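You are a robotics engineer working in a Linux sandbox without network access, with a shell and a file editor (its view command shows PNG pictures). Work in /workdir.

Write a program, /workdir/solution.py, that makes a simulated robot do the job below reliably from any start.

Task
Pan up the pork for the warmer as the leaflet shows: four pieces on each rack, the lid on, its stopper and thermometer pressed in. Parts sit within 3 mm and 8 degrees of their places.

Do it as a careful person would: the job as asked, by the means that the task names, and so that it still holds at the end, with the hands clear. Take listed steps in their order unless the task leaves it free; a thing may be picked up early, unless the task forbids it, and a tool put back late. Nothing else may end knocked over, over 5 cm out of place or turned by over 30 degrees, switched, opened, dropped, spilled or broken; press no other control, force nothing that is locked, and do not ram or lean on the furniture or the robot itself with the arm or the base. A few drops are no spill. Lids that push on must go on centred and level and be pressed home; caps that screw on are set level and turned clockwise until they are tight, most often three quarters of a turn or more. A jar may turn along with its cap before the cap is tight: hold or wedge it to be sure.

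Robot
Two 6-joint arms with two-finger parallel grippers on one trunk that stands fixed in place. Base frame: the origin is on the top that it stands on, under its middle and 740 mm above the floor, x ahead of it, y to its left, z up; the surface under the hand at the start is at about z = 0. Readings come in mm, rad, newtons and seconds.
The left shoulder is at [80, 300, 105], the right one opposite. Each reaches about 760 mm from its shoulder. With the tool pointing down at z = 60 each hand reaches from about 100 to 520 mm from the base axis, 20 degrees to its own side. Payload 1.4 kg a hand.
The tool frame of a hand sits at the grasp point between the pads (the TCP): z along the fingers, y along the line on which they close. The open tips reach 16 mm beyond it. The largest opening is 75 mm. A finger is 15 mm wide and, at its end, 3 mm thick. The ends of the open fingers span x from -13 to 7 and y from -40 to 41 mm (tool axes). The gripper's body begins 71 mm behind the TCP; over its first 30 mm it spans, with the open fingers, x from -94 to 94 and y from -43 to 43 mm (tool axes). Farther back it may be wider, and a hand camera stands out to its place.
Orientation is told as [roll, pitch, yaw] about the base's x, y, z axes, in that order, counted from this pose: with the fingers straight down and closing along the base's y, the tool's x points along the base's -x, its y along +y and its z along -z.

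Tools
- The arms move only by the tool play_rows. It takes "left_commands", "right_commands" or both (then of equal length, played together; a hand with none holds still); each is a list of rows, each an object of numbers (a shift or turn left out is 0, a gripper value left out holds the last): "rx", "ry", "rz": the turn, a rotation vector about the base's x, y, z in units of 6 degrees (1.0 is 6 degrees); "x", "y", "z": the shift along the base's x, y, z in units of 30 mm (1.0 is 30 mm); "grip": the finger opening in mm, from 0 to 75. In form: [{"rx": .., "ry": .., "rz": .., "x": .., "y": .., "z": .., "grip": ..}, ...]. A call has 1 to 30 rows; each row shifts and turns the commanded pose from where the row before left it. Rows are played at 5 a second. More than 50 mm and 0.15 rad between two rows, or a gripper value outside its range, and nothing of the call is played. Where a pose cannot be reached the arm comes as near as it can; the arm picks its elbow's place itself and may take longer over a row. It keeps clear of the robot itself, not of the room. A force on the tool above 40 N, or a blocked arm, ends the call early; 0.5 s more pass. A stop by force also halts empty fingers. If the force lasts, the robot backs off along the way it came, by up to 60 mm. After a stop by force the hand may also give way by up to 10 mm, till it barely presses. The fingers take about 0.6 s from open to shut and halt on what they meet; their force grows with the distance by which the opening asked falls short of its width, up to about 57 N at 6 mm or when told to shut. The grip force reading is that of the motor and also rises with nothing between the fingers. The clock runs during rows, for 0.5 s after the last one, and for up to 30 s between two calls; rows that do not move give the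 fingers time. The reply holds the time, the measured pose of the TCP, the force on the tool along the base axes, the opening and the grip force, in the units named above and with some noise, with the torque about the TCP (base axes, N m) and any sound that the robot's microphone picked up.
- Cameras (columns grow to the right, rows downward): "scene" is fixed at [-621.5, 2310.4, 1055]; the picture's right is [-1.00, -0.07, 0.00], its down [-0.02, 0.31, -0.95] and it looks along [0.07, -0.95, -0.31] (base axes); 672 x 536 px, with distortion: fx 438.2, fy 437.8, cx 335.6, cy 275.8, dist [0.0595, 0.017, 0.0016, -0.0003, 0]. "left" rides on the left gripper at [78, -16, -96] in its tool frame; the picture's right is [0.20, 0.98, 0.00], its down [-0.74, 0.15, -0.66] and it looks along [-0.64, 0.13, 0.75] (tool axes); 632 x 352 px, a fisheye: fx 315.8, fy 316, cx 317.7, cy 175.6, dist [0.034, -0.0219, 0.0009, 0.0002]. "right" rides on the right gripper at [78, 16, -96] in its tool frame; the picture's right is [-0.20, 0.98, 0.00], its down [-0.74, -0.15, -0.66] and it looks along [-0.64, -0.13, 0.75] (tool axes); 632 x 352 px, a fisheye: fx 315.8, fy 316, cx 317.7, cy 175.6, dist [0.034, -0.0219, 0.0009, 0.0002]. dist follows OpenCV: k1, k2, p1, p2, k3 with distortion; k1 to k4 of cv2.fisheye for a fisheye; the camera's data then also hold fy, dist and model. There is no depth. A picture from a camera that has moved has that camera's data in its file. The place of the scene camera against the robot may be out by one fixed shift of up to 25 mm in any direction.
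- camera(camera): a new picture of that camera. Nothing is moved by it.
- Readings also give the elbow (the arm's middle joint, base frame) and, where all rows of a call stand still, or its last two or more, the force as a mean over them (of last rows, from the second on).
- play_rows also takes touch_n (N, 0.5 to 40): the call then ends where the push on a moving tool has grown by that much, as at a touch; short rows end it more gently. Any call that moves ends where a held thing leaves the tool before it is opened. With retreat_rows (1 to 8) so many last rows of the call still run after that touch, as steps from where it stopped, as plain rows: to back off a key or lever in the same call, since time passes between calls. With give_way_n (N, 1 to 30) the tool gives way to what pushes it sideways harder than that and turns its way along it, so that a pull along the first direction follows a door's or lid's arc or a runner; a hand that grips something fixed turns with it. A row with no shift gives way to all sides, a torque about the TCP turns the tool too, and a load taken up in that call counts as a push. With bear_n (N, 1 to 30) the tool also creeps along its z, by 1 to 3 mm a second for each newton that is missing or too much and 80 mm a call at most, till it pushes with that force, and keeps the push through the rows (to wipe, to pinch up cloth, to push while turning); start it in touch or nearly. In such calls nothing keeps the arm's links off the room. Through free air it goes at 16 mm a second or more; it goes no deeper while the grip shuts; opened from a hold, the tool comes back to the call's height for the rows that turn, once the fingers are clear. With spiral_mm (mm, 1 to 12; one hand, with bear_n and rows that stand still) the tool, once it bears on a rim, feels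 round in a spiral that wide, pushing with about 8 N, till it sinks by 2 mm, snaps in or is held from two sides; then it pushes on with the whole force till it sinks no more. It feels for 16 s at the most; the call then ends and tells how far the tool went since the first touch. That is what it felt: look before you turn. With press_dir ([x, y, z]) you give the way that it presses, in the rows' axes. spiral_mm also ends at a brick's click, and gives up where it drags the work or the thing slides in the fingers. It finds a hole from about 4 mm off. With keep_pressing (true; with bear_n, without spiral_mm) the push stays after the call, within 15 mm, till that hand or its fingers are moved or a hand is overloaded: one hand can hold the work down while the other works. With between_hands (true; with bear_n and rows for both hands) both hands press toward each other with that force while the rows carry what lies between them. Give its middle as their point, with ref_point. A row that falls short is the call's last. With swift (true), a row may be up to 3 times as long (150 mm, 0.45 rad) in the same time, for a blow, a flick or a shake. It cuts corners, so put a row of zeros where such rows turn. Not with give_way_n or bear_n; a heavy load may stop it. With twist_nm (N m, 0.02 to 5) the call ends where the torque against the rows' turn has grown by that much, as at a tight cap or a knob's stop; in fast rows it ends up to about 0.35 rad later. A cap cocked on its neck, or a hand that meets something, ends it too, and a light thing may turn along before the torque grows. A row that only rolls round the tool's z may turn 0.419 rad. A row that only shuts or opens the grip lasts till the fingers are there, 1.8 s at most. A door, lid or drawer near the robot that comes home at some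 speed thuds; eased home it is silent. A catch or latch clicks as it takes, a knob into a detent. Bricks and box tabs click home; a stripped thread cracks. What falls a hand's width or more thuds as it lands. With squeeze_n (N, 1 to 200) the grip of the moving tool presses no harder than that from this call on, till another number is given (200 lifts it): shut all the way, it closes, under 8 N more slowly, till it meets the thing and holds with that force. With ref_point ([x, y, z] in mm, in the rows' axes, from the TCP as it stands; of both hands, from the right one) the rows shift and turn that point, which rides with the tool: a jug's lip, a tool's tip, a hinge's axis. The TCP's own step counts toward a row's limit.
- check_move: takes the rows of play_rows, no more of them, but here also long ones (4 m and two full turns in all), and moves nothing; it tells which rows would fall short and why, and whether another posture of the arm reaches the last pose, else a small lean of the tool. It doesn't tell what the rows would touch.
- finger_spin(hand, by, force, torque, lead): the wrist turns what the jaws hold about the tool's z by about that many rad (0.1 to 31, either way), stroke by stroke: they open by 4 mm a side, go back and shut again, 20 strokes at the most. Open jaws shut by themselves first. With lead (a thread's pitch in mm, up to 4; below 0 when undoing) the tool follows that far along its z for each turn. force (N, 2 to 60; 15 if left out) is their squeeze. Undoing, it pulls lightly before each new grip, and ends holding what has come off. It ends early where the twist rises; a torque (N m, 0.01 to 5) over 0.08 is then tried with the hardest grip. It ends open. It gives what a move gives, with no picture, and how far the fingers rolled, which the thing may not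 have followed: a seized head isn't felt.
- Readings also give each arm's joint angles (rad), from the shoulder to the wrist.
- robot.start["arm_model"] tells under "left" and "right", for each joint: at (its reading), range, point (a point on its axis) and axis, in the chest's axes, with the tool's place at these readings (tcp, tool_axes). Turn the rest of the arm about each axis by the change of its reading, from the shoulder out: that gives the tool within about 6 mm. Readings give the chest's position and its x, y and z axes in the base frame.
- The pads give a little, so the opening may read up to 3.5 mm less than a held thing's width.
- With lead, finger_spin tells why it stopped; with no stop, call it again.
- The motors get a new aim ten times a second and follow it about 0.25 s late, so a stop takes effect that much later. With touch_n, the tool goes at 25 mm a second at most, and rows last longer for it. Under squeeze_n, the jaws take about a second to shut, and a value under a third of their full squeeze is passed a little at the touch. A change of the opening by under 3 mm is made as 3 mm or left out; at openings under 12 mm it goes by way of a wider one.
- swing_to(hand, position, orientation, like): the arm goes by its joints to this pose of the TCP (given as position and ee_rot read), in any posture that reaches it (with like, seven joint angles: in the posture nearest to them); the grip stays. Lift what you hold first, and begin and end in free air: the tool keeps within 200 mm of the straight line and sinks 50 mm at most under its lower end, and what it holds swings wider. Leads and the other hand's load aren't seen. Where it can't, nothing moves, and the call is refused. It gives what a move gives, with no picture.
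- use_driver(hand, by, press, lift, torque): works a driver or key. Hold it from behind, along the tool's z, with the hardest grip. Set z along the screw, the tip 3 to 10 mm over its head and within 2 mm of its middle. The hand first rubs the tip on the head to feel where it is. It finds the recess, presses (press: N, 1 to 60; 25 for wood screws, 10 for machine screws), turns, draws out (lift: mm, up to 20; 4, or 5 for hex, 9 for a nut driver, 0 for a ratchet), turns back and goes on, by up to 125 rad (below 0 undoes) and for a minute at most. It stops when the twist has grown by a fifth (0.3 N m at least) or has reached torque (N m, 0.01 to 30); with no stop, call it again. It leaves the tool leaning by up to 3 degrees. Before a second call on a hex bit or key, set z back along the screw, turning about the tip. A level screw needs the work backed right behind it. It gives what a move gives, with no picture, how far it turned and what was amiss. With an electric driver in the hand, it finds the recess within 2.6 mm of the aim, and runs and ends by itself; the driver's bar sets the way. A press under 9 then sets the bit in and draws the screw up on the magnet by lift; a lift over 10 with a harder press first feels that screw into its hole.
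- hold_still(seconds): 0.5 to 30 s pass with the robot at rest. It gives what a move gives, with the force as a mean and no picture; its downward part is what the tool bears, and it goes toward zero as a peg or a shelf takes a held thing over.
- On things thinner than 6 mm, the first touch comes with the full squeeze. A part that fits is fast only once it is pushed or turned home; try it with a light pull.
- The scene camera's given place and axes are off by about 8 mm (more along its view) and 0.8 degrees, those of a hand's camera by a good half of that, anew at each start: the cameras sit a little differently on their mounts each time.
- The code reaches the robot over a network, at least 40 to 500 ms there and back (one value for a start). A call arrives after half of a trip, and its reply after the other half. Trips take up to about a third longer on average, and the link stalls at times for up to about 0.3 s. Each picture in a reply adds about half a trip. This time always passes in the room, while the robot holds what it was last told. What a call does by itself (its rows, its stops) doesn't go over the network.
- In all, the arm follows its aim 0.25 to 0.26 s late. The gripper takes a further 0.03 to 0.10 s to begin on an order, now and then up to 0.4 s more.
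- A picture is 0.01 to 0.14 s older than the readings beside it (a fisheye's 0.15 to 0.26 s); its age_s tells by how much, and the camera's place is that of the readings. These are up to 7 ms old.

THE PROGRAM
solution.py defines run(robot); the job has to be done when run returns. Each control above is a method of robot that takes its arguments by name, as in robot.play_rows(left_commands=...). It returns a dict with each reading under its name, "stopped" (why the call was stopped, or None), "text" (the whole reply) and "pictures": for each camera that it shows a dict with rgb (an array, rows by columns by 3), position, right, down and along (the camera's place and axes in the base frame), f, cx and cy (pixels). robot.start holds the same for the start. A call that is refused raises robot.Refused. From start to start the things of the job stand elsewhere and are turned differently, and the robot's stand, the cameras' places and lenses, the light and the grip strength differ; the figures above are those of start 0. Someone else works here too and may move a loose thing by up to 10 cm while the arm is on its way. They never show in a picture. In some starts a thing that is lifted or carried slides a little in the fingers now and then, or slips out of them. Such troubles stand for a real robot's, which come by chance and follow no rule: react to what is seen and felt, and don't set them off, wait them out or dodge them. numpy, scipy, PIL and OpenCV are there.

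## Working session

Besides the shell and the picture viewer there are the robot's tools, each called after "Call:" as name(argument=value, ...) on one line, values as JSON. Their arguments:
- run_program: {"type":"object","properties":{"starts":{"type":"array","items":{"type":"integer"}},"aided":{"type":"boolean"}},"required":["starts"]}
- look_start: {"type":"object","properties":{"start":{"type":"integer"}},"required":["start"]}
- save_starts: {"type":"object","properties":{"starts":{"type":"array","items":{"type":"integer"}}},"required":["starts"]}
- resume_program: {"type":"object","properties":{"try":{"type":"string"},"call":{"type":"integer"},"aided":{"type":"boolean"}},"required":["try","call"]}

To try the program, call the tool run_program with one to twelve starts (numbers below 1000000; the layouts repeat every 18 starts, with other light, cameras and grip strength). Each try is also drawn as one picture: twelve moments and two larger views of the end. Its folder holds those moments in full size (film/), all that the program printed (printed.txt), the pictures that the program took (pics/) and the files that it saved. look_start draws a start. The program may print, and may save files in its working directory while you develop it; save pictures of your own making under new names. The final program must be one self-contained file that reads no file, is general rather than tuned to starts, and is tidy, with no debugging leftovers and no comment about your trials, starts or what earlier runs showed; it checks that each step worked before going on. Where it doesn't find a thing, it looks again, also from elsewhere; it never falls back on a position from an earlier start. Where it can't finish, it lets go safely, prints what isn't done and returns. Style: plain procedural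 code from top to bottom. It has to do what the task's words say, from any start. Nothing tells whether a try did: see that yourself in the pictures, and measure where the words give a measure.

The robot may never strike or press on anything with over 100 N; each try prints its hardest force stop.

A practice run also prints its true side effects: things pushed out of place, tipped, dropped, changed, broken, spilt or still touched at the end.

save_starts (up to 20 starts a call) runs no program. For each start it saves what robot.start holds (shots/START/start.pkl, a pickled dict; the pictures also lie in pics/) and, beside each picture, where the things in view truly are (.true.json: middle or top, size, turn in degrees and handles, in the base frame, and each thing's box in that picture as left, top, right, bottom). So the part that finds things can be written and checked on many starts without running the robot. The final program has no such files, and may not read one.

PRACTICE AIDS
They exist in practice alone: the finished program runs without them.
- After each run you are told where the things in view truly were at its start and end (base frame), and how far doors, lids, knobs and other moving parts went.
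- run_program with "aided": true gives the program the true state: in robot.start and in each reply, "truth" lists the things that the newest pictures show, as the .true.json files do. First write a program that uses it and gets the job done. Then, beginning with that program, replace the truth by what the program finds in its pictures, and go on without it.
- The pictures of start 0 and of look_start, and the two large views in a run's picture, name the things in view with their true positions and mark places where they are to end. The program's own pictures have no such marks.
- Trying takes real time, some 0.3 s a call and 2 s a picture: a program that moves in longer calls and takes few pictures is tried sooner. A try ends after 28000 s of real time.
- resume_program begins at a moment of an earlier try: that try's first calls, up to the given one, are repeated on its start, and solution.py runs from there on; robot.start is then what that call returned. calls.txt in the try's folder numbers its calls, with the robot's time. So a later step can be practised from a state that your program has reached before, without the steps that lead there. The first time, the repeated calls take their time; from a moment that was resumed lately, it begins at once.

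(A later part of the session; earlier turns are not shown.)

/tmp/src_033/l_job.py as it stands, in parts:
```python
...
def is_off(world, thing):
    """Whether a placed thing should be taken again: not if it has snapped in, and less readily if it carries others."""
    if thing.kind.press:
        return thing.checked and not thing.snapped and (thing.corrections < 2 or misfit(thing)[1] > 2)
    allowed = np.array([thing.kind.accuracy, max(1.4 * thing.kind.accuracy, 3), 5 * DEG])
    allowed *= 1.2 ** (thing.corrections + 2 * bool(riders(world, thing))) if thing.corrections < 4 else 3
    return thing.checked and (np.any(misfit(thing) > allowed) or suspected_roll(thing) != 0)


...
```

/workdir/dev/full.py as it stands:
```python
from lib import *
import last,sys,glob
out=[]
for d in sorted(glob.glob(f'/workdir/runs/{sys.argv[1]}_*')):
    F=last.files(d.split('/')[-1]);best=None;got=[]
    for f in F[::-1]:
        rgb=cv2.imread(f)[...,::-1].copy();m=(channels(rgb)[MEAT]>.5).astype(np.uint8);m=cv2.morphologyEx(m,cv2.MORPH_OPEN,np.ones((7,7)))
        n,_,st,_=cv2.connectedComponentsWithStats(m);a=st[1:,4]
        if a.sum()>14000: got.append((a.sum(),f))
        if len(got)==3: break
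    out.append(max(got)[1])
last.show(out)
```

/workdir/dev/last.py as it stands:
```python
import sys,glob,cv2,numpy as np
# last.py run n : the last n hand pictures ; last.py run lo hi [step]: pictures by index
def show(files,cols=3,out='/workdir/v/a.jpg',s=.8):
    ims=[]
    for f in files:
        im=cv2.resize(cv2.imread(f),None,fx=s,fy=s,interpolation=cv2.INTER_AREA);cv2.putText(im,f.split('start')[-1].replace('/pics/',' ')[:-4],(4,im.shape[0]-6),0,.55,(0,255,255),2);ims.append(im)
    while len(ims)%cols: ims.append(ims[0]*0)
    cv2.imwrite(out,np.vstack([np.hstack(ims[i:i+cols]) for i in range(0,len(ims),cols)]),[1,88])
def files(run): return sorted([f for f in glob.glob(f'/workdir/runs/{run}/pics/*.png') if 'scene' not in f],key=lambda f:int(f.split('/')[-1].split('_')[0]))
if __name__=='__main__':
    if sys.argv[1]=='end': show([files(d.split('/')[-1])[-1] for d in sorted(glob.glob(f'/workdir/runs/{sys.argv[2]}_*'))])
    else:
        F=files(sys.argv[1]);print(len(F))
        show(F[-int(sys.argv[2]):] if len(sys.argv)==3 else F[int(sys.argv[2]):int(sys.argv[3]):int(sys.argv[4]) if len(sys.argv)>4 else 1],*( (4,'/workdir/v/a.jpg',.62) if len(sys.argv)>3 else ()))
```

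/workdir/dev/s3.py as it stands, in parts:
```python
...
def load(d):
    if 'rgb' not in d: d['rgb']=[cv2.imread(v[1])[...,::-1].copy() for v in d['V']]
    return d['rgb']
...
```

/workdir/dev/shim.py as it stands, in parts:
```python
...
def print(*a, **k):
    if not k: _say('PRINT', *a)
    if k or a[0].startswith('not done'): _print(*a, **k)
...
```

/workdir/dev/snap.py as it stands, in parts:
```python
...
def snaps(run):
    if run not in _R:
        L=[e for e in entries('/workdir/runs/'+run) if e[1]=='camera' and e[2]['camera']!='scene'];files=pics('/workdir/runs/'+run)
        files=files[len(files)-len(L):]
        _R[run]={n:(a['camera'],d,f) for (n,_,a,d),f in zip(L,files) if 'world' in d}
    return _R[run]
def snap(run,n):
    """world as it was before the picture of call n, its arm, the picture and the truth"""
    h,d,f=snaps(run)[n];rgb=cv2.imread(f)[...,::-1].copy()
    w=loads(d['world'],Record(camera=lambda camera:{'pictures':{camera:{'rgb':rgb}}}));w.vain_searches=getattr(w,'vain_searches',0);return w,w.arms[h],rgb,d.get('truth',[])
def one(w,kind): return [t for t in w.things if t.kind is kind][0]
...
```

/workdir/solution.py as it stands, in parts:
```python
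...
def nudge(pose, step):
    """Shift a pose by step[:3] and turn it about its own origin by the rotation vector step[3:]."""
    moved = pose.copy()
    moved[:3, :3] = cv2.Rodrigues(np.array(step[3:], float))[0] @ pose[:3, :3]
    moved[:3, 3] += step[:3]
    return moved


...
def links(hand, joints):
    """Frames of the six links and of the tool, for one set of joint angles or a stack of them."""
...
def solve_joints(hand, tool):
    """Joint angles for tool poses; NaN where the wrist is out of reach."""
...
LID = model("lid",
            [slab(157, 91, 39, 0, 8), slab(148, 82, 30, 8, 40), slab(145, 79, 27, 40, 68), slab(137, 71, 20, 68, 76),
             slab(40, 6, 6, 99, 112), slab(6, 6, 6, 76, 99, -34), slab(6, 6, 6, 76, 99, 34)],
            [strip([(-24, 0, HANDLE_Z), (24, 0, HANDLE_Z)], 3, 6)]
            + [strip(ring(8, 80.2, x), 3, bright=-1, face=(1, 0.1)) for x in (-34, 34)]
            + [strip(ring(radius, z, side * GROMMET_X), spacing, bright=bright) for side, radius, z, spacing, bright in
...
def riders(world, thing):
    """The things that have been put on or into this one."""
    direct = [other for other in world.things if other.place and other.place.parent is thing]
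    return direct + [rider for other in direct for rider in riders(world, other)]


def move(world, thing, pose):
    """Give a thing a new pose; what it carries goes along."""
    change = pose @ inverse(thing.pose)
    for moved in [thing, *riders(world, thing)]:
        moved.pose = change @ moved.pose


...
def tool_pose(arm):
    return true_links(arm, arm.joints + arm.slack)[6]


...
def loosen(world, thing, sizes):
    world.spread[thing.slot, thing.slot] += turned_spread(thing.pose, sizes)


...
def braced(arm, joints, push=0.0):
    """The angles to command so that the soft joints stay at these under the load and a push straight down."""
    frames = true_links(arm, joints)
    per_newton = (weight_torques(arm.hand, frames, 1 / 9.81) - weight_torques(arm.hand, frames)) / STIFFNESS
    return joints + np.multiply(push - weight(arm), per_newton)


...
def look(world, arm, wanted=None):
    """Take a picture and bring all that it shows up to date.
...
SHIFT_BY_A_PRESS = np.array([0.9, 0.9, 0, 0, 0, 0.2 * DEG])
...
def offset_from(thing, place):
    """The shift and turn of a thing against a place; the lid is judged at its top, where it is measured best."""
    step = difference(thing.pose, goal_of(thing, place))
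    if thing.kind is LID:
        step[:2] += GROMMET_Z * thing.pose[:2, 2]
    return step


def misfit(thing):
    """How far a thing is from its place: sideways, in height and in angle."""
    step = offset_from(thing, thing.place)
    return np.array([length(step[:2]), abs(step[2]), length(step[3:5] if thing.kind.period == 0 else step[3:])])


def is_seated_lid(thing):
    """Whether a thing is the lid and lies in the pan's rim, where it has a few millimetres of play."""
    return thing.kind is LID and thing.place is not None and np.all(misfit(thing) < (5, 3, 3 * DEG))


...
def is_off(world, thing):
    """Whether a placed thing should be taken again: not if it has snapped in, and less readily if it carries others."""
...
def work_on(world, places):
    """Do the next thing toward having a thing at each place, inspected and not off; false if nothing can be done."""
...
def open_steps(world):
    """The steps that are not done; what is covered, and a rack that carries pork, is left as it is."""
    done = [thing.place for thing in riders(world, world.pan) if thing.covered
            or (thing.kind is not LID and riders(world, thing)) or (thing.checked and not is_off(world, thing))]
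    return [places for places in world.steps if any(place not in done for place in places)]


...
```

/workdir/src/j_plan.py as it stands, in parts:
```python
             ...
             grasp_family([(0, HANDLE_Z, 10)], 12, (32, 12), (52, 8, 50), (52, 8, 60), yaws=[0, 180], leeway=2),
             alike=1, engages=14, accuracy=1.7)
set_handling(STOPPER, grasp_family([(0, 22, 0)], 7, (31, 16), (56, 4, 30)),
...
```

```bash
cd /workdir; sed -i 's/alike=1, engages=14, accuracy=1.7)/alike=1, engages=14, accuracy=1.6)/' src/j_plan.py; cat > dev/dry.py <<'EOF'
from snap import *
import lib
np.set_printoptions(precision=2,suppress=True,linewidth=220)
run='031_start229';n=max(snaps(run));w,arm,rgb,T=snap(run,n);look(w,arm)
lid=one(w,LID)
for t in w.things:
    if t.place: t.checked=True
print('misfit',misfit(lid),'off',is_off(w,lid),'seated',is_seated_lid(lid),[s[0].kind.name for s in open_steps(w)])
G=lib.__dict__
def send(world,arm,steps,opening=None,**o):
    cmd=braced(arm,arm.joints);tool=links(arm.hand,cmd)[6]
    for s in steps: tool=nudge(tool,s)
    if np.abs(steps).max()>0:
        j=solve_joints(arm.hand,tool);j=j-(braced(arm,j)-j)
        arm.joints=j
    if opening is not None: arm.opening=max(opening,12)
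    if arm.held: move(world,arm.held,tool_pose(arm)@arm.held.grip);print('   lid at',offset_from(lid,w.steps[-3][0])[:3])
    return {'stopped':None,'text':''}
def fake_look(world,arm,wanted=None):
    if wanted: wanted.seen=True
G['send']=send;G['look']=fake_look;G['take_weight']=lambda w,a:None
for a in w.arms.values(): a.slack=a.slack*0
print(work_on(w,open_steps(w)[0]),misfit(lid),lid.place is not None,lid.checked,lid.corrections,[(t.kind.name,t.covered,misfit(t)) for t in riders(w,lid)])
loosen(w,lid,SHIFT_BY_A_PRESS);lid.checked=True;print(open_steps(w))
EOF
OMP_NUM_THREADS=1 timeout 100 python3 dev/dry.py; dev/mk.sh final; awk 'length>120' solution.py; python3 -c "import solution"; cp solution.py /tmp/solution_034.py; diff /tmp/solution_033.py solution.py | head -120
```

```text
misfit [3.04 0.75 0.01] off True seated True ['lid']
   lid at [-2.33  1.72 -0.67]
   lid at [-2.33  1.72 -0.67]
   lid at [-2.33  1.72 -0.67]
   lid at [-2.33  1.72 -0.67]
   lid at [-2.33  1.72 -0.67]
   lid at [-2.33  1.72 -0.67]
   lid at [-11.2    8.51  -5.68]
True [19.39  0.    0.01] True False 1 [('stopper', False, array([4.95, 2.13, 0.05])), ('thermometer', False, array([4.61, 7.85, 0.06]))]
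[[<lib.Record object at 0x7f203f0a8e50>]]
1750c1750
<              alike=1, engages=14, accuracy=3.2)
---
>              alike=1, engages=14, accuracy=1.6)
1930c1930
<         if cheapest(plans).cost > family.costs.min() + kind.relay_cost + 1:
---
>         if cheapest(plans).cost > family.costs.min() + kind.relay_cost + 1 and not is_seated_lid(things[0]):
1974a1975
> SHIFT_BY_A_PRESS = np.array([0.9, 0.9, 0, 0, 0, 0.2 * DEG])
1984a1986,1993
> def offset_from(thing, place):
>     """The shift and turn of a thing against a place; the lid is judged at its top, where it is measured best."""
>     step = difference(thing.pose, goal_of(thing, place))
>     if thing.kind is LID:
>         step[:2] += GROMMET_Z * thing.pose[:2, 2]
>     return step
> 
> 
1987c1996
<     step = difference(thing.pose, goal_of(thing, thing.place))
---
>     step = offset_from(thing, thing.place)
1990a2000,2004
> def is_seated_lid(thing):
>     """Whether a thing is the lid and lies in the pan's rim, where it has a few millimetres of play."""
>     return thing.kind is LID and thing.place is not None and np.all(misfit(thing) < (5, 3, 3 * DEG))
> 
> 
2087c2101
<         place.parent.checked = False
---
>         place.parent.checked, place.parent.corrections = False, 0
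2092a2107
>         loosen(world, place.parent, SHIFT_BY_A_PRESS)
2148a2164,2171
> def centre_lid(world, arm, place):
>     """Slide the held lid to the middle of the rim without lifting it out, and let go."""
>     x, y = offset_from(arm.held, place)[:2]
>     with suppress(Setback):
>         settle(world, arm, shift(-x, -y, 0.5) @ tool_pose(arm), 0.45)
>     release(world, arm, place)
> 
> 
2151c2174
<     arm, thing = plan.arm, plan.thing
---
>     arm, thing, seated = plan.arm, plan.thing, is_seated_lid(plan.thing)
2153,2161c2176,2187
<     if grasp(world, plan):
<         thing.corrections += close_by
<         if not close_by:
<             slide(world, arm, plan.lift @ tool_pose(arm), 12)
<         set_down(world, plan, close_by)
<         if plan.roll:
<             note_tipping(thing, plan.roll)
<         if plan.roll or not thing.seen:
<             inspect(world, thing)
---
>     if not grasp(world, plan):
>         return
>     thing.corrections += close_by
>     if seated:
>         return centre_lid(world, arm, plan.place)
>     if not close_by:
>         slide(world, arm, plan.lift @ tool_pose(arm), 12)
>     set_down(world, plan, close_by)
>     if plan.roll:
>         note_tipping(thing, plan.roll)
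>     if plan.roll or not thing.seen:
>         inspect(world, thing)
```

```bash
cd /workdir; python3 - <<'EOF'
s=open('dev/dry.py').read()
s=s.replace("j=solve_joints(arm.hand,tool);j=j-(braced(arm,j)-j)\n","c=solve_joints(arm.hand,tool);j=c.copy()\n        for _ in range(20): j=j+c-braced(arm,j)\n")
open('dev/dry.py','w').write(s)
EOF
OMP_NUM_THREADS=1 timeout 100 python3 dev/dry.py; grep -n "^def joints_for" -A12 src/*.py; grep -n "^def tool_pose" -A5 src/*.py; grep -n "^def true_links" -A8 src/*.py
```

```text
misfit [3.04 0.75 0.01] off True seated True ['lid']
   lid at [-1.05  0.73  0.08]
True [2.35 0.   0.01] True False 1 [('stopper', False, array([1.06, 1.4 , 0.  ])), ('thermometer', False, array([1.53, 0.42, 0.01]))]
[]
src/e_filter.py:67:def joints_for(arm, tool):
src/e_filter.py-68-    """The joint readings at which the tool truly has this pose."""
src/e_filter.py-69-    joints = solve_joints(arm.hand, inverse(mount_error(arm)) @ tool)
src/e_filter.py-70-    return joints - joint_errors(arm, joints)
src/e_filter.py-71-
src/e_filter.py-72-
src/e_filter.py-73-def turned_spread(pose, sizes):
src/e_filter.py-74-    """The spread in table axes of errors whose sizes are given along the pose's heading."""
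src/e_filter.py-75-    axes = np.kron(np.eye(2), turn(2, heading(pose))[:3, :3])
src/e_filter.py-76-    return axes @ np.diag(np.square(sizes)) @ axes.T
src/e_filter.py-77-
src/e_filter.py-78-
src/e_filter.py-79-def add_thing(world, kind):
src/e_filter.py:63:def tool_pose(arm):
src/e_filter.py-64-    return true_links(arm, arm.joints + arm.slack)[6]
src/e_filter.py-65-
src/e_filter.py-66-
src/e_filter.py-67-def joints_for(arm, tool):
src/e_filter.py-68-    """The joint readings at which the tool truly has this pose."""
src/e_filter.py:58:def true_links(arm, joints):
src/e_filter.py-59-    """Where the links truly are at these joint readings."""
src/e_filter.py-60-    return mount_error(arm) @ links(arm.hand, joints + joint_errors(arm, joints))
src/e_filter.py-61-
src/e_filter.py-62-
src/e_filter.py-63-def tool_pose(arm):
src/e_filter.py-64-    return true_links(arm, arm.joints + arm.slack)[6]
src/e_filter.py-65-
src/e_filter.py-66-
```

```bash
cd /workdir; sed -i 's/alike=1, engages=14, accuracy=1.6)/alike=1, engages=14, accuracy=1.5)/' src/j_plan.py; sed -i 's/shift(-x, -y, 0.5) @ tool_pose(arm), 0.45)/shift(-x, -y, 1.5) @ tool_pose(arm), 0.45)/' src/k_handle.py; sed -i 's/thing.corrections + 2 \* bool(riders(world, thing))/thing.corrections + 3 * bool(riders(world, thing))/' src/l_job.py
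sed -i "s/G\['take_weight'\]=lambda w,a:None/G['take_weight']=lambda w,a:send(w,a,[np.zeros(6)])/" dev/dry.py; OMP_NUM_THREADS=1 timeout 100 python3 dev/dry.py; dev/mk.sh final; awk 'length>120' solution.py; python3 -c "import solution"; cp solution.py /tmp/solution_034.py; grep -n "accuracy=1.5\|-y, 1.5\|3 \* bool" solution.py
```

```text
misfit [3.04 0.75 0.01] off True seated True ['lid']
   lid at [-0.02 -2.32 -0.3 ]
   lid at [-0.18  0.16  1.08]
True [1.32 0.   0.01] True False 1 [('stopper', False, array([1.06, 2.4 , 0.  ])), ('thermometer', False, array([1.53, 1.42, 0.01]))]
[]
1750:             alike=1, engages=14, accuracy=1.5)
2168:        settle(world, arm, shift(-x, -y, 1.5) @ tool_pose(arm), 0.45)
2263:    allowed *= 1.2 ** (thing.corrections + 3 * bool(riders(world, thing))) if thing.corrections < 4 else 3
```

Call:
run_program(starts=[124,125,126,127,128,129,130,131,132,133,134,135])

```text
start 124: the program ran to its end; ended at 1287 s after 827 calls; force stops 0; side effects: none; picture: runs/034_start124/film.png
truly, at the start (base frame, mm): small roaster pan middle [287.0, 252.0, 30.0], turned -89.0 degrees; low pan rack middle [186.0, 634.0, 21.0], turned 88.0 degrees; tall pan rack middle [430.0, 612.0, 47.0], turned -86.0 degrees; pork piece middle [120.0, -76.0, 20.0], turned -68.0 degrees; pork piece middle [216.0, -90.0, 38.0], turned -121.0 degrees; pork piece middle [487.0, -204.0, 20.0], turned 135.0 degrees; pork piece middle [219.0, -190.0, 38.0], turned 12.0 degrees; pork piece middle [352.0, 15.0, 38.0], turned 2.0 degrees; pork piece middle [359.0, -61.0, 38.0], turned 9.0 degrees; pork piece middle [395.0, -235.0, 38.0], turned -96.0 degrees; pork piece middle [260.0, -304.0, 22.0], turned 14.0 degrees; domed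 pan lid middle [594.0, 246.0, 57.0], turned 155.0 degrees; vent stopper middle [634.0, -79.0, 15.0], turned 127.0 degrees; pan thermometer middle [618.0, 14.0, 19.0], turned 59.0 degrees; cooling grate middle [295.0, -105.0, 9.0], turned -85.0 degrees; leaflet middle [640.0, 629.0, 133.0], turned -88.0 degrees
truly, at the end (base frame, mm): small roaster pan middle [287.0, 252.0, 30.0], turned -89.0 degrees; domed pan lid middle [288.0, 252.0, 112.0], turned 91.0 degrees; vent stopper middle [289.0, 178.0, 140.0], turned -163.0 degrees; pan thermometer middle [287.0, 325.0, 131.0], turned 41.0 degrees
low rack on the pan: off by 0.4 mm and 0 degrees
tall rack on the pan: off by 0.4 mm and 0 degrees
lid on the pan: off by 1.4 mm and 1 degrees
pork on the low rack: off by 0.7 mm and 0 degrees
pork on the low rack: off by 0.6 mm and 0 degrees
pork on the low rack: off by 0.6 mm and 0 degrees
pork on the low rack: off by 0.7 mm and 0 degrees
pork on the tall rack: off by 1.0 mm and 0 degrees
pork on the tall rack: off by 0.2 mm and 0 degrees
pork on the tall rack: off by 0.9 mm and 0 degrees
pork on the tall rack: off by 0.2 mm and 0 degrees
stopper on the lid: off by 0.3 mm and 1 degrees
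thermometer on the lid: off by 1.1 mm and 2 degrees

start 125: the program ran to its end; ended at 1178 s after 625 calls; force stops 0; side effects: none; picture: runs/034_start125/film.png
truly, at the start (base frame, mm): small roaster pan middle [217.0, 78.0, 30.0], turned -97.0 degrees; low pan rack middle [164.0, 488.0, 21.0], turned 158.0 degrees; tall pan rack middle [437.0, 385.0, 47.0], turned -90.0 degrees; pork piece middle [321.0, -173.0, 38.0], turned -160.0 degrees; pork piece middle [180.0, -301.0, 20.0], turned 89.0 degrees; pork piece middle [287.0, -291.0, 38.0], turned 150.0 degrees; pork piece middle [243.0, -475.0, 31.0], turned 112.0 degrees; pork piece middle [553.0, -340.0, 20.0], turned 3.0 degrees; pork piece middle [410.0, -262.0, 38.0], turned 4.0 degrees; pork piece middle [410.0, -338.0, 38.0], turned 0.0 degrees; pork piece middle [407.0, -510.0, 20.0], turned 142.0 degrees; domed pan lid middle [569.0, 34.0, 57.0], turned -93.0 degrees; pan thermometer middle [673.0, -174.0, 19.0], turned -171.0 degrees; leaflet middle [637.0, 427.0, 133.0], turned -88.0 degrees; cooling grate middle [342.0, -300.0, 9.0], turned -90.0 degrees
truly, at the end (base frame, mm): small roaster pan middle [217.0, 78.0, 30.0], turned -97.0 degrees; domed pan lid middle [216.0, 76.0, 112.0], turned -96.0 degrees; vent stopper middle [224.0, 149.0, 140.0], turned -30.0 degrees; pan thermometer middle [208.0, 3.0, 131.0], turned -57.0 degrees; cooling grate middle [342.0, -300.0, 9.0], turned -90.0 degrees
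low rack on the pan: off by 1.2 mm and 0 degrees
tall rack on the pan: off by 1.4 mm and 0 degrees
lid on the pan: off by 2.0 mm and 0 degrees
pork on the low rack: off by 0.5 mm and 0 degrees
pork on the low rack: off by 0.7 mm and 0 degrees
pork on the low rack: off by 0.8 mm and 0 degrees
pork on the low rack: off by 1.3 mm and 0 degrees
pork on the tall rack: off by 1.0 mm and 0 degrees
pork on the tall rack: off by 1.3 mm and 0 degrees
pork on the tall rack: off by 1.5 mm and 0 degrees
pork on the tall rack: off by 0.5 mm and 0 degrees
stopper on the lid: off by 0.2 mm and 1 degrees
thermometer on the lid: off by 0.4 mm and 0 degrees

start 126: the program ran to its end; ended at 1068 s after 672 calls; force stops 0; side effects: none; picture: runs/034_start126/film.png
truly, at the start (base frame, mm): small roaster pan middle [322.0, 311.0, 30.0], turned 178.0 degrees; low pan rack middle [93.0, 589.0, 21.0], turned 66.0 degrees; tall pan rack middle [427.0, 593.0, 47.0], turned -95.0 degrees; pork piece middle [273.0, 111.0, 20.0], turned 32.0 degrees; pork piece middle [232.0, -60.0, 38.0], turned 20.0 degrees; pork piece middle [328.0, -310.0, 20.0], turned 170.0 degrees; pork piece middle [406.0, -16.0, 38.0], turned 124.0 degrees; pork piece middle [630.0, -56.0, 20.0], turned 136.0 degrees; pork piece middle [469.0, -287.0, 29.0], turned -88.0 degrees; pork piece middle [219.0, -235.0, 38.0], turned -117.0 degrees; pork piece middle [535.0, -161.0, 20.0], turned -12.0 degrees; domed pan lid middle [635.0, 196.0, 57.0], turned 81.0 degrees; vent stopper middle [394.0, -203.0, 33.0], turned 7.0 degrees; pan thermometer middle [537.0, -70.0, 23.0], turned -90.0 degrees; cooling grate middle [342.0, -100.0, 9.0], turned -90.0 degrees; leaflet middle [648.0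, 627.0, 133.0], turned -87.0 degrees
truly, at the end (base frame, mm): small roaster pan middle [322.0, 311.0, 30.0], turned 178.0 degrees; domed pan lid middle [321.0, 308.0, 112.0], turned 178.0 degrees; vent stopper middle [394.0, 306.0, 140.0], turned 65.0 degrees; pan thermometer middle [247.0, 310.0, 131.0], turned -14.0 degrees
low rack on the pan: off by 1.5 mm and 0 degrees
tall rack on the pan: off by 1.2 mm and 0 degrees
lid on the pan: off by 2.3 mm and 0 degrees
pork on the low rack: off by 0.4 mm and 0 degrees
pork on the low rack: off by 1.3 mm and 0 degrees
pork on the low rack: off by 1.1 mm and 1 degrees
pork on the low rack: off by 1.2 mm and 0 degrees
pork on the tall rack: off by 1.5 mm and 0 degrees
pork on the tall rack: off by 0.8 mm and 0 degrees
pork on the tall rack: off by 1.3 mm and 0 degrees
pork on the tall rack: off by 0.4 mm and 1 degrees
stopper on the lid: off by 1.2 mm and 1 degrees
thermometer on the lid: off by 1.3 mm and 2 degrees

start 127: the program ran to its end; ended at 1170 s after 684 calls; force stops 0; side effects: none; picture: runs/034_start127/film.png
truly, at the start (base frame, mm): small roaster pan middle [317.0, 250.0, 30.0], turned -90.0 degrees; low pan rack middle [176.0, 571.0, 21.0], turned 155.0 degrees; tall pan rack middle [437.0, 587.0, 47.0], turned -88.0 degrees; pork piece middle [274.0, -62.0, 38.0], turned -4.0 degrees; pork piece middle [401.0, -198.0, 38.0], turned -146.0 degrees; pork piece middle [231.0, -313.0, 22.0], turned -23.0 degrees; pork piece middle [385.0, 43.0, 38.0], turned -17.0 degrees; pork piece middle [634.0, 5.0, 20.0], turned -145.0 degrees; pork piece middle [397.0, -99.0, 38.0], turned 9.0 degrees; pork piece middle [359.0, -311.0, 20.0], turned -96.0 degrees; domed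 pan lid middle [596.0, 309.0, 57.0], turned -179.0 degrees; vent stopper middle [507.0, -172.0, 15.0], turned -7.0 degrees; pan thermometer middle [572.0, 112.0, 19.0], turned 47.0 degrees; cooling grate middle [342.0, -100.0, 9.0], turned -90.0 degrees; leaflet middle [631.0, 645.0, 133.0], turned -91.0 degrees
truly, at the end (base frame, mm): small roaster pan middle [317.0, 250.0, 30.0], turned -90.0 degrees; domed pan lid middle [316.0, 248.0, 112.0], turned 90.0 degrees; vent stopper middle [317.0, 174.0, 140.0], turned -47.0 degrees; pan thermometer middle [316.0, 321.0, 131.0], turned 77.0 degrees
setback: the left arm was stopped: stopped in row 5 (left hand): the held thing left the tool; the commanded pose is now the measured one
setback: the left arm was stopped: stopped in row 5 (left hand): the held thing left the tool; the commanded pose is now the measured one
low rack on the pan: off by 0.7 mm and 0 degrees
tall rack on the pan: off by 0.5 mm and 0 degrees
lid on the pan: off by 1.8 mm and 1 degrees
pork on the low rack: off by 1.0 mm and 0 degrees
pork on the low rack: off by 0.5 mm and 0 degrees
pork on the low rack: off by 0.7 mm and 0 degrees
pork on the low rack: off by 0.5 mm and 0 degrees
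pork on the tall rack: off by 1.4 mm and 0 degrees
pork on the tall rack: off by 0.5 mm and 0 degrees
pork on the tall rack: off by 0.5 mm and 0 degrees
pork on the tall rack: off by 1.1 mm and 0 degrees
stopper on the lid: off by 0.6 mm and 1 degrees
thermometer on the lid: off by 0.9 mm and 1 degrees

start 128: the program ran to its end; ended at 1341 s after 737 calls; force stops 0; side effects: none; picture: runs/034_start128/film.png
truly, at the start (base frame, mm): small roaster pan middle [231.0, 231.0, 30.0], turned -89.0 degrees; low pan rack middle [161.0, 592.0, 21.0], turned 101.0 degrees; tall pan rack middle [356.0, 559.0, 47.0], turned -86.0 degrees; pork piece middle [226.0, 16.0, 38.0], turned 3.0 degrees; pork piece middle [121.0, -15.0, 20.0], turned -97.0 degrees; pork piece middle [364.0, -295.0, 20.0], turned -31.0 degrees; pork piece middle [193.0, -193.0, 38.0], turned -33.0 degrees; pork piece middle [362.0, 15.0, 38.0], turned -3.0 degrees; pork piece middle [573.0, -45.0, 20.0], turned 138.0 degrees; pork piece middle [361.0, -137.0, 38.0], turned 0.0 degrees; pork piece middle [361.0, -213.0, 38.0], turned 3.0 degrees; domed pan lid middle [542.0, 223.0, 57.0], turned -17.0 degrees; vent stopper middle [516.0, 34.0, 15.0], turned 171.0 degrees; pan thermometer middle [569.0, -146.0, 19.0], turned 153.0 degrees; cooling grate middle [293.0, -98.0, 9.0], turned -90.0 degrees; leaflet middle [587.0, 615.0, 133.0], turned -87.0 degrees
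truly, at the end (base frame, mm): small roaster pan middle [231.0, 231.0, 30.0], turned -89.0 degrees; domed pan lid middle [232.0, 228.0, 112.0], turned -89.0 degrees; vent stopper middle [230.0, 301.0, 140.0], turned -27.0 degrees; pan thermometer middle [233.0, 154.0, 132.0], turned 168.0 degrees
low rack on the pan: off by 1.8 mm and 0 degrees
tall rack on the pan: off by 0.7 mm and 0 degrees
lid on the pan: off by 1.6 mm and 0 degrees
pork on the low rack: off by 0.8 mm and 0 degrees
pork on the low rack: off by 0.7 mm and 0 degrees
pork on the low rack: off by 0.7 mm and 0 degrees
pork on the low rack: off by 1.2 mm and 0 degrees
pork on the tall rack: off by 0.3 mm and 0 degrees
pork on the tall rack: off by 1.0 mm and 0 degrees
pork on the tall rack: off by 1.2 mm and 0 degrees
pork on the tall rack: off by 0.9 mm and 0 degrees
stopper on the lid: off by 0.2 mm and 1 degrees
thermometer on the lid: off by 0.6 mm and 1 degrees

start 129: the program ran to its end; ended at 1188 s after 676 calls; force stops 0; side effects: none; picture: runs/034_start129/film.png
truly, at the start (base frame, mm): small roaster pan middle [335.0, 254.0, 30.0], turned -91.0 degrees; low pan rack middle [180.0, 555.0, 21.0], turned -176.0 degrees; tall pan rack middle [432.0, 616.0, 47.0], turned -91.0 degrees; pork piece middle [304.0, -1.0, 38.0], turned -45.0 degrees; pork piece middle [255.0, -124.0, 38.0], turned 53.0 degrees; pork piece middle [268.0, -290.0, 20.0], turned 174.0 degrees; pork piece middle [274.0, -214.0, 38.0], turned -2.0 degrees; pork piece middle [409.0, -304.0, 20.0], turned -9.0 degrees; pork piece middle [410.0, -138.0, 38.0], turned 0.0 degrees; pork piece middle [534.0, -223.0, 20.0], turned 132.0 degrees; domed pan lid middle [549.0, 248.0,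 57.0], turned -86.0 degrees; vent stopper middle [411.0, 36.0, 33.0], turned -29.0 degrees; pan thermometer middle [719.0, -25.0, 19.0], turned -122.0 degrees; cooling grate middle [342.0, -100.0, 9.0], turned -90.0 degrees; leaflet middle [663.0, 645.0, 133.0], turned -91.0 degrees
truly, at the end (base frame, mm): small roaster pan middle [335.0, 254.0, 30.0], turned -91.0 degrees; domed pan lid middle [335.0, 253.0, 112.0], turned -91.0 degrees; vent stopper middle [336.0, 326.0, 140.0], turned -40.0 degrees; pan thermometer middle [334.0, 179.0, 132.0], turned -147.0 degrees
low rack on the pan: off by 0.0 mm and 0 degrees
tall rack on the pan: off by 0.8 mm and 0 degrees
lid on the pan: off by 1.4 mm and 1 degrees
pork on the low rack: off by 0.9 mm and 0 degrees
pork on the low rack: off by 0.9 mm and 0 degrees
pork on the low rack: off by 0.6 mm and 0 degrees
pork on the low rack: off by 0.6 mm and 0 degrees
pork on the tall rack: off by 1.3 mm and 0 degrees
pork on the tall rack: off by 1.0 mm and 0 degrees
pork on the tall rack: off by 0.5 mm and 0 degrees
pork on the tall rack: off by 0.8 mm and 0 degrees
stopper on the lid: off by 0.6 mm and 1 degrees
thermometer on the lid: off by 0.7 mm and 0 degrees

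start 130: the program ran to its end; ended at 1021 s after 649 calls; force stops 0; side effects: none; picture: runs/034_start130/film.png
truly, at the start (base frame, mm): small roaster pan middle [318.0, 266.0, 30.0], turned -92.0 degrees; low pan rack middle [205.0, 690.0, 21.0], turned -110.0 degrees; tall pan rack middle [432.0, 593.0, 47.0], turned -82.0 degrees; pork piece middle [256.0, 10.0, 38.0], turned 9.0 degrees; pork piece middle [264.0, -65.0, 38.0], turned 2.0 degrees; pork piece middle [253.0, -211.0, 38.0], turned -179.0 degrees; pork piece middle [391.0, 25.0, 38.0], turned 3.0 degrees; pork piece middle [399.0, -51.0, 38.0], turned 10.0 degrees; pork piece middle [419.0, -156.0, 38.0], turned 151.0 degrees; pork piece middle [385.0, -306.0, 20.0], turned -8.0 degrees; domed pan lid middle [534.0, 250.0, 57.0], turned -93.0 degrees; vent stopper middle [612.0, 28.0, 15.0], turned -97.0 degrees; pan thermometer middle [660.0, -154.0, 19.0], turned -102.0 degrees; cooling grate middle [335.0, -96.0, 9.0], turned -84.0 degrees; leaflet middle [661.0, 640.0, 133.0], turned -90.0 degrees
truly, at the end (base frame, mm): small roaster pan middle [318.0, 266.0, 30.0], turned -92.0 degrees; domed pan lid middle [320.0, 264.0, 112.0], turned -92.0 degrees; vent stopper middle [322.0, 337.0, 140.0], turned -89.0 degrees; pan thermometer middle [318.0, 190.0, 131.0], turned -84.0 degrees
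low rack on the pan: off by 0.7 mm and 1 degrees
tall rack on the pan: off by 0.7 mm and 0 degrees
lid on the pan: off by 0.7 mm and 2 degrees
pork on the low rack: off by 1.3 mm and 0 degrees
pork on the low rack: off by 0.8 mm and 0 degrees
pork on the low rack: off by 0.5 mm and 0 degrees
pork on the low rack: off by 1.4 mm and 0 degrees
pork on the tall rack: off by 0.3 mm and 0 degrees
pork on the tall rack: off by 1.4 mm and 0 degrees
pork on the tall rack: off by 0.8 mm and 0 degrees
pork on the tall rack: off by 0.8 mm and 0 degrees
stopper on the lid: off by 0.5 mm and 2 degrees
thermometer on the lid: off by 0.6 mm and 2 degrees

start 131: the program ran to its end; ended at 1197 s after 711 calls; force stops 0; side effects: none; picture: runs/034_start131/film.png
truly, at the start (base frame, mm): small roaster pan middle [317.0, 250.0, 30.0], turned -90.0 degrees; low pan rack middle [105.0, 583.0, 21.0], turned -137.0 degrees; tall pan rack middle [425.0, 565.0, 47.0], turned -88.0 degrees; pork piece middle [181.0, 221.0, 20.0], turned -94.0 degrees; pork piece middle [179.0, -59.0, 30.0], turned 9.0 degrees; pork piece middle [185.0, -155.0, 29.0], turned -132.0 degrees; pork piece middle [250.0, -289.0, 20.0], turned 176.0 degrees; pork piece middle [394.0, 19.0, 38.0], turned -113.0 degrees; pork piece middle [448.0, -157.0, 38.0], turned 103.0 degrees; pork piece middle [538.0, -198.0, 20.0], turned -87.0 degrees; domed pan lid middle [542.0, 253.0, 57.0], turned -90.0 degrees; vent stopper middle [379.0, -218.0, 33.0], turned 10.0 degrees; pan thermometer middle [544.0, 45.0, 19.0], turned -158.0 degrees; cooling grate middle [342.0, -100.0, 9.0], turned -90.0 degrees; leaflet middle [660.0, 642.0, 133.0], turned -88.0 degrees
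truly, at the end (base frame, mm): small roaster pan middle [317.0, 250.0, 30.0], turned -90.0 degrees; domed pan lid middle [319.0, 249.0, 112.0], turned -89.0 degrees; vent stopper middle [318.0, 323.0, 140.0], turned 60.0 degrees; pan thermometer middle [319.0, 176.0, 131.0], turned -158.0 degrees
setback: the left arm was stopped: stopped in row 5 (left hand): the held thing left the tool; the commanded pose is now the measured one
low rack on the pan: off by 1.0 mm and 0 degrees
tall rack on the pan: off by 0.2 mm and 0 degrees
lid on the pan: off by 0.8 mm and 1 degrees
pork on the low rack: off by 0.4 mm and 0 degrees
pork on the low rack: off by 0.3 mm and 0 degrees
pork on the low rack: off by 0.1 mm and 0 degrees
pork on the low rack: off by 0.7 mm and 0 degrees
pork on the tall rack: off by 1.6 mm and 0 degrees
pork on the tall rack: off by 1.4 mm and 0 degrees
pork on the tall rack: off by 1.0 mm and 0 degrees
pork on the tall rack: off by 0.9 mm and 0 degrees
stopper on the lid: off by 0.6 mm and 1 degrees
thermometer on the lid: off by 1.0 mm and 1 degrees

start 132: the program ran to its end; ended at 1438 s after 924 calls; force stops 0; side effects: none; picture: runs/034_start132/film.png
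truly, at the start (base frame, mm): small roaster pan middle [285.0, 257.0, 30.0], turned -78.0 degrees; low pan rack middle [230.0, 601.0, 21.0], turned 87.0 degrees; tall pan rack middle [427.0, 618.0, 47.0], turned -85.0 degrees; pork piece middle [167.0, 22.0, 27.0], turned 28.0 degrees; pork piece middle [286.0, -150.0, 38.0], turned -106.0 degrees; pork piece middle [574.0, -187.0, 20.0], turned -111.0 degrees; pork piece middle [219.0, -304.0, 22.0], turned -19.0 degrees; pork piece middle [410.0, 14.0, 38.0], turned -3.0 degrees; pork piece middle [410.0, -62.0, 38.0], turned 4.0 degrees; pork piece middle [445.0, -293.0, 20.0], turned 11.0 degrees; pork piece middle [427.0, -190.0, 38.0], turned 133.0 degrees; domed pan lid middle [567.0, 234.0, 57.0], turned -88.0 degrees; vent stopper middle [605.0, -57.0, 15.0], turned 28.0 degrees; pan thermometer middle [613.0, 30.0, 19.0], turned -106.0 degrees; cooling grate middle [342.0, -100.0, 9.0], turned -90.0 degrees; leaflet middle [648.0, 646.0, 133.0], turned -92.0 degrees
truly, at the end (base frame, mm): small roaster pan middle [285.0, 257.0, 30.0], turned -78.0 degrees; domed pan lid middle [287.0, 257.0, 112.0], turned -78.0 degrees; vent stopper middle [271.0, 329.0, 140.0], turned -90.0 degrees; pan thermometer middle [302.0, 185.0, 131.0], turned -61.0 degrees
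low rack on the pan: off by 0.3 mm and 0 degrees
tall rack on the pan: off by 0.7 mm and 1 degrees
lid on the pan: off by 1.1 mm and 1 degrees
pork on the low rack: off by 1.0 mm and 0 degrees
pork on the low rack: off by 0.7 mm and 0 degrees
pork on the low rack: off by 1.0 mm and 0 degrees
pork on the low rack: off by 1.6 mm and 0 degrees
pork on the tall rack: off by 0.1 mm and 1 degrees
pork on the tall rack: off by 0.8 mm and 0 degrees
pork on the tall rack: off by 0.8 mm and 0 degrees
pork on the tall rack: off by 1.2 mm and 0 degrees
stopper on the lid: off by 0.3 mm and 1 degrees
thermometer on the lid: off by 0.8 mm and 2 degrees

start 133: the program ran to its end; ended at 1522 s after 885 calls; force stops 0; side effects: none; picture: runs/034_start133/film.png
truly, at the start (base frame, mm): small roaster pan middle [328.0, 248.0, 30.0], turned -90.0 degrees; low pan rack middle [150.0, 534.0, 21.0], turned -24.0 degrees; tall pan rack middle [462.0, 580.0, 47.0], turned 85.0 degrees; pork piece middle [174.0, 61.0, 20.0], turned -106.0 degrees; pork piece middle [233.0, -293.0, 20.0], turned 174.0 degrees; pork piece middle [573.0, -158.0, 20.0], turned -176.0 degrees; pork piece middle [274.0, -214.0, 38.0], turned -2.0 degrees; pork piece middle [525.0, 64.0, 22.0], turned 1.0 degrees; pork piece middle [410.0, -62.0, 38.0], turned 4.0 degrees; pork piece middle [237.0, -109.0, 38.0], turned -138.0 degrees; pork piece middle [459.0, -186.0, 38.0], turned 51.0 degrees; domed pan lid middle [613.0, 174.0, 57.0], turned 1.0 degrees; vent stopper middle [588.0, -56.0, 15.0], turned -167.0 degrees; pan thermometer middle [327.0, -293.0, 19.0], turned -173.0 degrees; cooling grate middle [342.0, -100.0, 9.0], turned -90.0 degrees; leaflet middle [661.0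, 640.0, 133.0], turned -90.0 degrees
truly, at the end (base frame, mm): small roaster pan middle [328.0, 248.0, 30.0], turned -90.0 degrees; domed pan lid middle [329.0, 248.0, 112.0], turned 90.0 degrees; vent stopper middle [328.0, 174.0, 140.0], turned -89.0 degrees; pan thermometer middle [330.0, 321.0, 131.0], turned 151.0 degrees
setback: the left arm was stopped: stopped in row 4 (left hand): the held thing left the tool; the commanded pose is now the measured one
setback: the left arm was stopped: stopped in row 4 (left hand): the held thing left the tool; the commanded pose is now the measured one
setback: the thermometer is not seen before the hand
low rack on the pan: off by 1.2 mm and 0 degrees
tall rack on the pan: off by 0.1 mm and 0 degrees
lid on the pan: off by 1.3 mm and 1 degrees
pork on the low rack: off by 0.5 mm and 0 degrees
pork on the low rack: off by 1.1 mm and 0 degrees
pork on the low rack: off by 1.0 mm and 0 degrees
pork on the low rack: off by 0.5 mm and 0 degrees
pork on the tall rack: off by 0.7 mm and 0 degrees
pork on the tall rack: off by 0.6 mm and 0 degrees
pork on the tall rack: off by 0.8 mm and 0 degrees
pork on the tall rack: off by 0.2 mm and 0 degrees
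stopper on the lid: off by 0.4 mm and 1 degrees
thermometer on the lid: off by 1.1 mm and 1 degrees

start 134: the program ran to its end; ended at 1441 s after 733 calls; force stops 0; side effects: none; picture: runs/034_start134/film.png
truly, at the start (base frame, mm): small roaster pan middle [294.0, 256.0, 30.0], turned -90.0 degrees; low pan rack middle [164.0, 559.0, 21.0], turned 23.0 degrees; tall pan rack middle [429.0, 578.0, 47.0], turned -92.0 degrees; pork piece middle [274.0, 14.0, 38.0], turned 3.0 degrees; pork piece middle [169.0, -97.0, 20.0], turned -67.0 degrees; pork piece middle [274.0, -138.0, 38.0], turned 2.0 degrees; pork piece middle [262.0, -281.0, 20.0], turned 178.0 degrees; pork piece middle [610.0, 9.0, 20.0], turned 72.0 degrees; pork piece middle [444.0, -63.0, 38.0], turned 58.0 degrees; pork piece middle [436.0, -309.0, 20.0], turned 93.0 degrees; pork piece middle [420.0, -164.0, 38.0], turned -177.0 degrees; domed pan lid middle [587.0, 206.0, 57.0], turned -9.0 degrees; vent stopper middle [597.0, -90.0, 15.0], turned 36.0 degrees; pan thermometer middle [573.0, -183.0, 19.0], turned -170.0 degrees; cooling grate middle [342.0, -100.0, 9.0], turned -90.0 degrees; leaflet middle [642.0, 607.0, 133.0], turned -95.0 degrees
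truly, at the end (base frame, mm): small roaster pan middle [294.0, 256.0, 30.0], turned -90.0 degrees; domed pan lid middle [294.0, 254.0, 112.0], turned -89.0 degrees; vent stopper middle [293.0, 328.0, 140.0], turned 167.0 degrees; pan thermometer middle [295.0, 181.0, 131.0], turned -30.0 degrees
low rack on the pan: off by 1.1 mm and 1 degrees
tall rack on the pan: off by 1.1 mm and 0 degrees
lid on the pan: off by 2.1 mm and 1 degrees
pork on the low rack: off by 1.3 mm and 0 degrees
pork on the low rack: off by 0.4 mm and 0 degrees
pork on the low rack: off by 0.4 mm and 0 degrees
pork on the low rack: off by 1.1 mm and 0 degrees
pork on the tall rack: off by 0.1 mm and 0 degrees
pork on the tall rack: off by 0.7 mm and 0 degrees
pork on the tall rack: off by 0.4 mm and 0 degrees
pork on the tall rack: off by 1.3 mm and 0 degrees
stopper on the lid: off by 0.6 mm and 1 degrees
thermometer on the lid: off by 0.5 mm and 1 degrees

start 135: the program ran to its end; ended at 1014 s after 607 calls; force stops 0; side effects: none; picture: runs/034_start135/film.png
truly, at the start (base frame, mm): small roaster pan middle [199.0, 43.0, 30.0], turned 88.0 degrees; low pan rack middle [189.0, 378.0, 21.0], turned -91.0 degrees; tall pan rack middle [466.0, 420.0, 47.0], turned -84.0 degrees; pork piece middle [256.0, -197.0, 38.0], turned -10.0 degrees; pork piece middle [227.0, -321.0, 38.0], turned -10.0 degrees; pork piece middle [555.0, -407.0, 20.0], turned 35.0 degrees; pork piece middle [191.0, -505.0, 22.0], turned 171.0 degrees; pork piece middle [368.0, -72.0, 20.0], turned 66.0 degrees; pork piece middle [370.0, -302.0, 38.0], turned -9.0 degrees; pork piece middle [353.0, -376.0, 38.0], turned -13.0 degrees; pork piece middle [335.0, -450.0, 38.0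], turned -10.0 degrees; domed pan lid middle [614.0, 27.0, 57.0], turned -178.0 degrees; vent stopper middle [418.0, 113.0, 15.0], turned 156.0 degrees; pan thermometer middle [555.0, -314.0, 19.0], turned 123.0 degrees; cooling grate middle [295.0, -324.0, 9.0], turned -103.0 degrees; leaflet middle [668.0, 446.0, 133.0], turned -90.0 degrees
truly, at the end (base frame, mm): small roaster pan middle [199.0, 43.0, 30.0], turned 88.0 degrees; domed pan lid middle [199.0, 43.0, 112.0], turned 88.0 degrees; vent stopper middle [196.0, -30.0, 140.0], turned -166.0 degrees; pan thermometer middle [201.0, 117.0, 131.0], turned -119.0 degrees; cooling grate middle [295.0, -324.0, 9.0], turned -103.0 degrees
setback: the lid is not seen before the hand
low rack on the pan: off by 0.7 mm and 0 degrees
tall rack on the pan: off by 0.7 mm and 0 degrees
lid on the pan: off by 1.4 mm and 1 degrees
pork on the low rack: off by 1.1 mm and 0 degrees
pork on the low rack: off by 1.1 mm and 0 degrees
pork on the low rack: off by 1.1 mm and 0 degrees
pork on the low rack: off by 1.3 mm and 0 degrees
pork on the tall rack: off by 0.8 mm and 0 degrees
pork on the tall rack: off by 0.1 mm and 0 degrees
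pork on the tall rack: off by 0.9 mm and 0 degrees
pork on the tall rack: off by 0.6 mm and 0 degrees
stopper on the lid: off by 0.3 mm and 1 degrees
thermometer on the lid: off by 1.0 mm and 1 degrees
```

```bash
cd /workdir; tail -5 runs/034_start128/calls.txt | cut -c1-250; for d in runs/034_*; do echo -n "$d: "; grep -c "" $d/calls.txt | tr '\n' ' '; echo; done | head -3; grep -n "squeeze" runs/034_start128/calls.txt | tail -14 | cut -c1-220; OMP_NUM_THREADS=1 timeout 100 python3 dev/full.py 034
```

```text
733 1330.2 s play_rows
734 1330.4 s camera
735 1335.2 s play_rows
736 1335.3 s camera
737 1341.0 s play_rows
runs/034_start124: 827 
runs/034_start125: 625 
runs/034_start126: 672 
```

View /workdir/v/a.jpg

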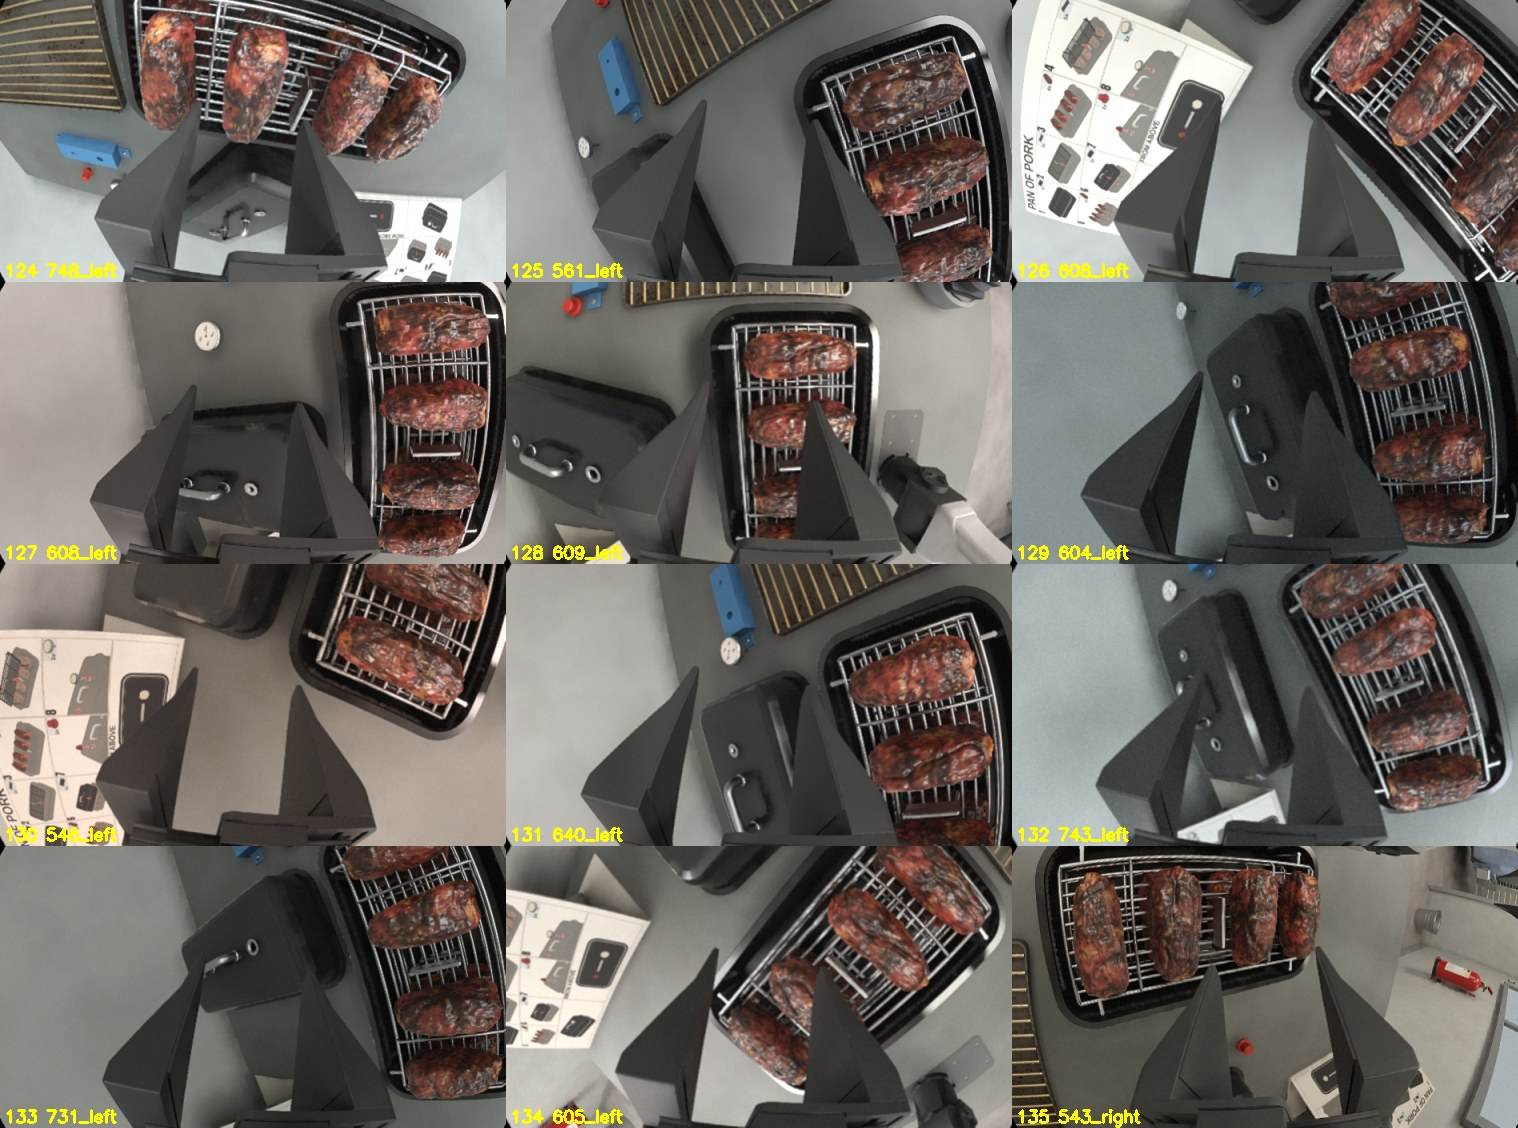

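```bash
cd /workdir; cat > dev/nud.py <<'EOF'
import glob,json,numpy as np,sys
PAN={124:(287,252),125:(217,78),126:(322,311),127:(317,250),128:(231,231),129:(335,254),130:(318,266),131:(317,250),132:(285,257),133:(328,248),134:(294,256),135:(199,43)}
for s,p in PAN.items():
    F=sorted([f for f in glob.glob(f'/workdir/runs/034_start{s}/pics/*.json') if 'scene' not in f],key=lambda f:int(f.split('/')[-1].split('_')[0]))
    out=[]
    for f in F[-90:]:
        c=json.load(open(f));sg=-1 if 'left' in f else 1
        A=np.array([[-.2*sg,.98,0],[-.74,-.15*sg,-.66],[-.64,-.13*sg,.75]]);R=np.array([c['right'],c['down'],c['along']]).T@A
        t=np.array(c['position'])-R@np.array([78,16*sg,-96]);d=np.hypot(*(t[:2]-p))
        n=f.split('/')[-1][:-5]
        if d<25 and 140<t[2]<185: out.append(f'{n}:H{t[2]:.0f}')
        if 55<d<95 and 145<t[2]<182 and F.index(f)>len(F)-50: out.append(f'{n}:f{t[2]:.0f}')
    print(s,' '.join(out),'last',n)
EOF
python3 dev/nud.py
```

```text
124 732_left:f156 748_left:f154 752_left:f179 769_left:H183 801_right:f169 868_left:H166 last 882_left
125 319_left:H174 529_left:f181 553_left:f150 559_left:f160 579_left:H181 613_right:f177 last 678_left
126 574_left:f160 626_left:H178 last 722_left
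127 573_left:f179 610_left:f170 641_left:H179 678_right:f171 last 737_left
128 629_left:H171 704_left:f171 775_left:f181 last 791_left
129 601_left:f155 626_left:H171 665_left:f170 last 729_left
130 538_left:f171 562_left:H176 580_left:H161 612_left:f181 615_left:f165 682_left:H164 last 698_left
131 674_left:H169 707_left:f162 745_left:f176 last 765_left
132 766_left:H172 833_left:f165 867_left:f173 927_right:f173 962_left:H159 last 981_left
133 778_left:H177 814_right:f173 last 944_left
134 642_left:H169 703_left:H170 731_left:f175 770_right:f176 last 791_left
135 509_left:f175 569_left:H174 596_left:f175 636_right:f181 last 655_left
```

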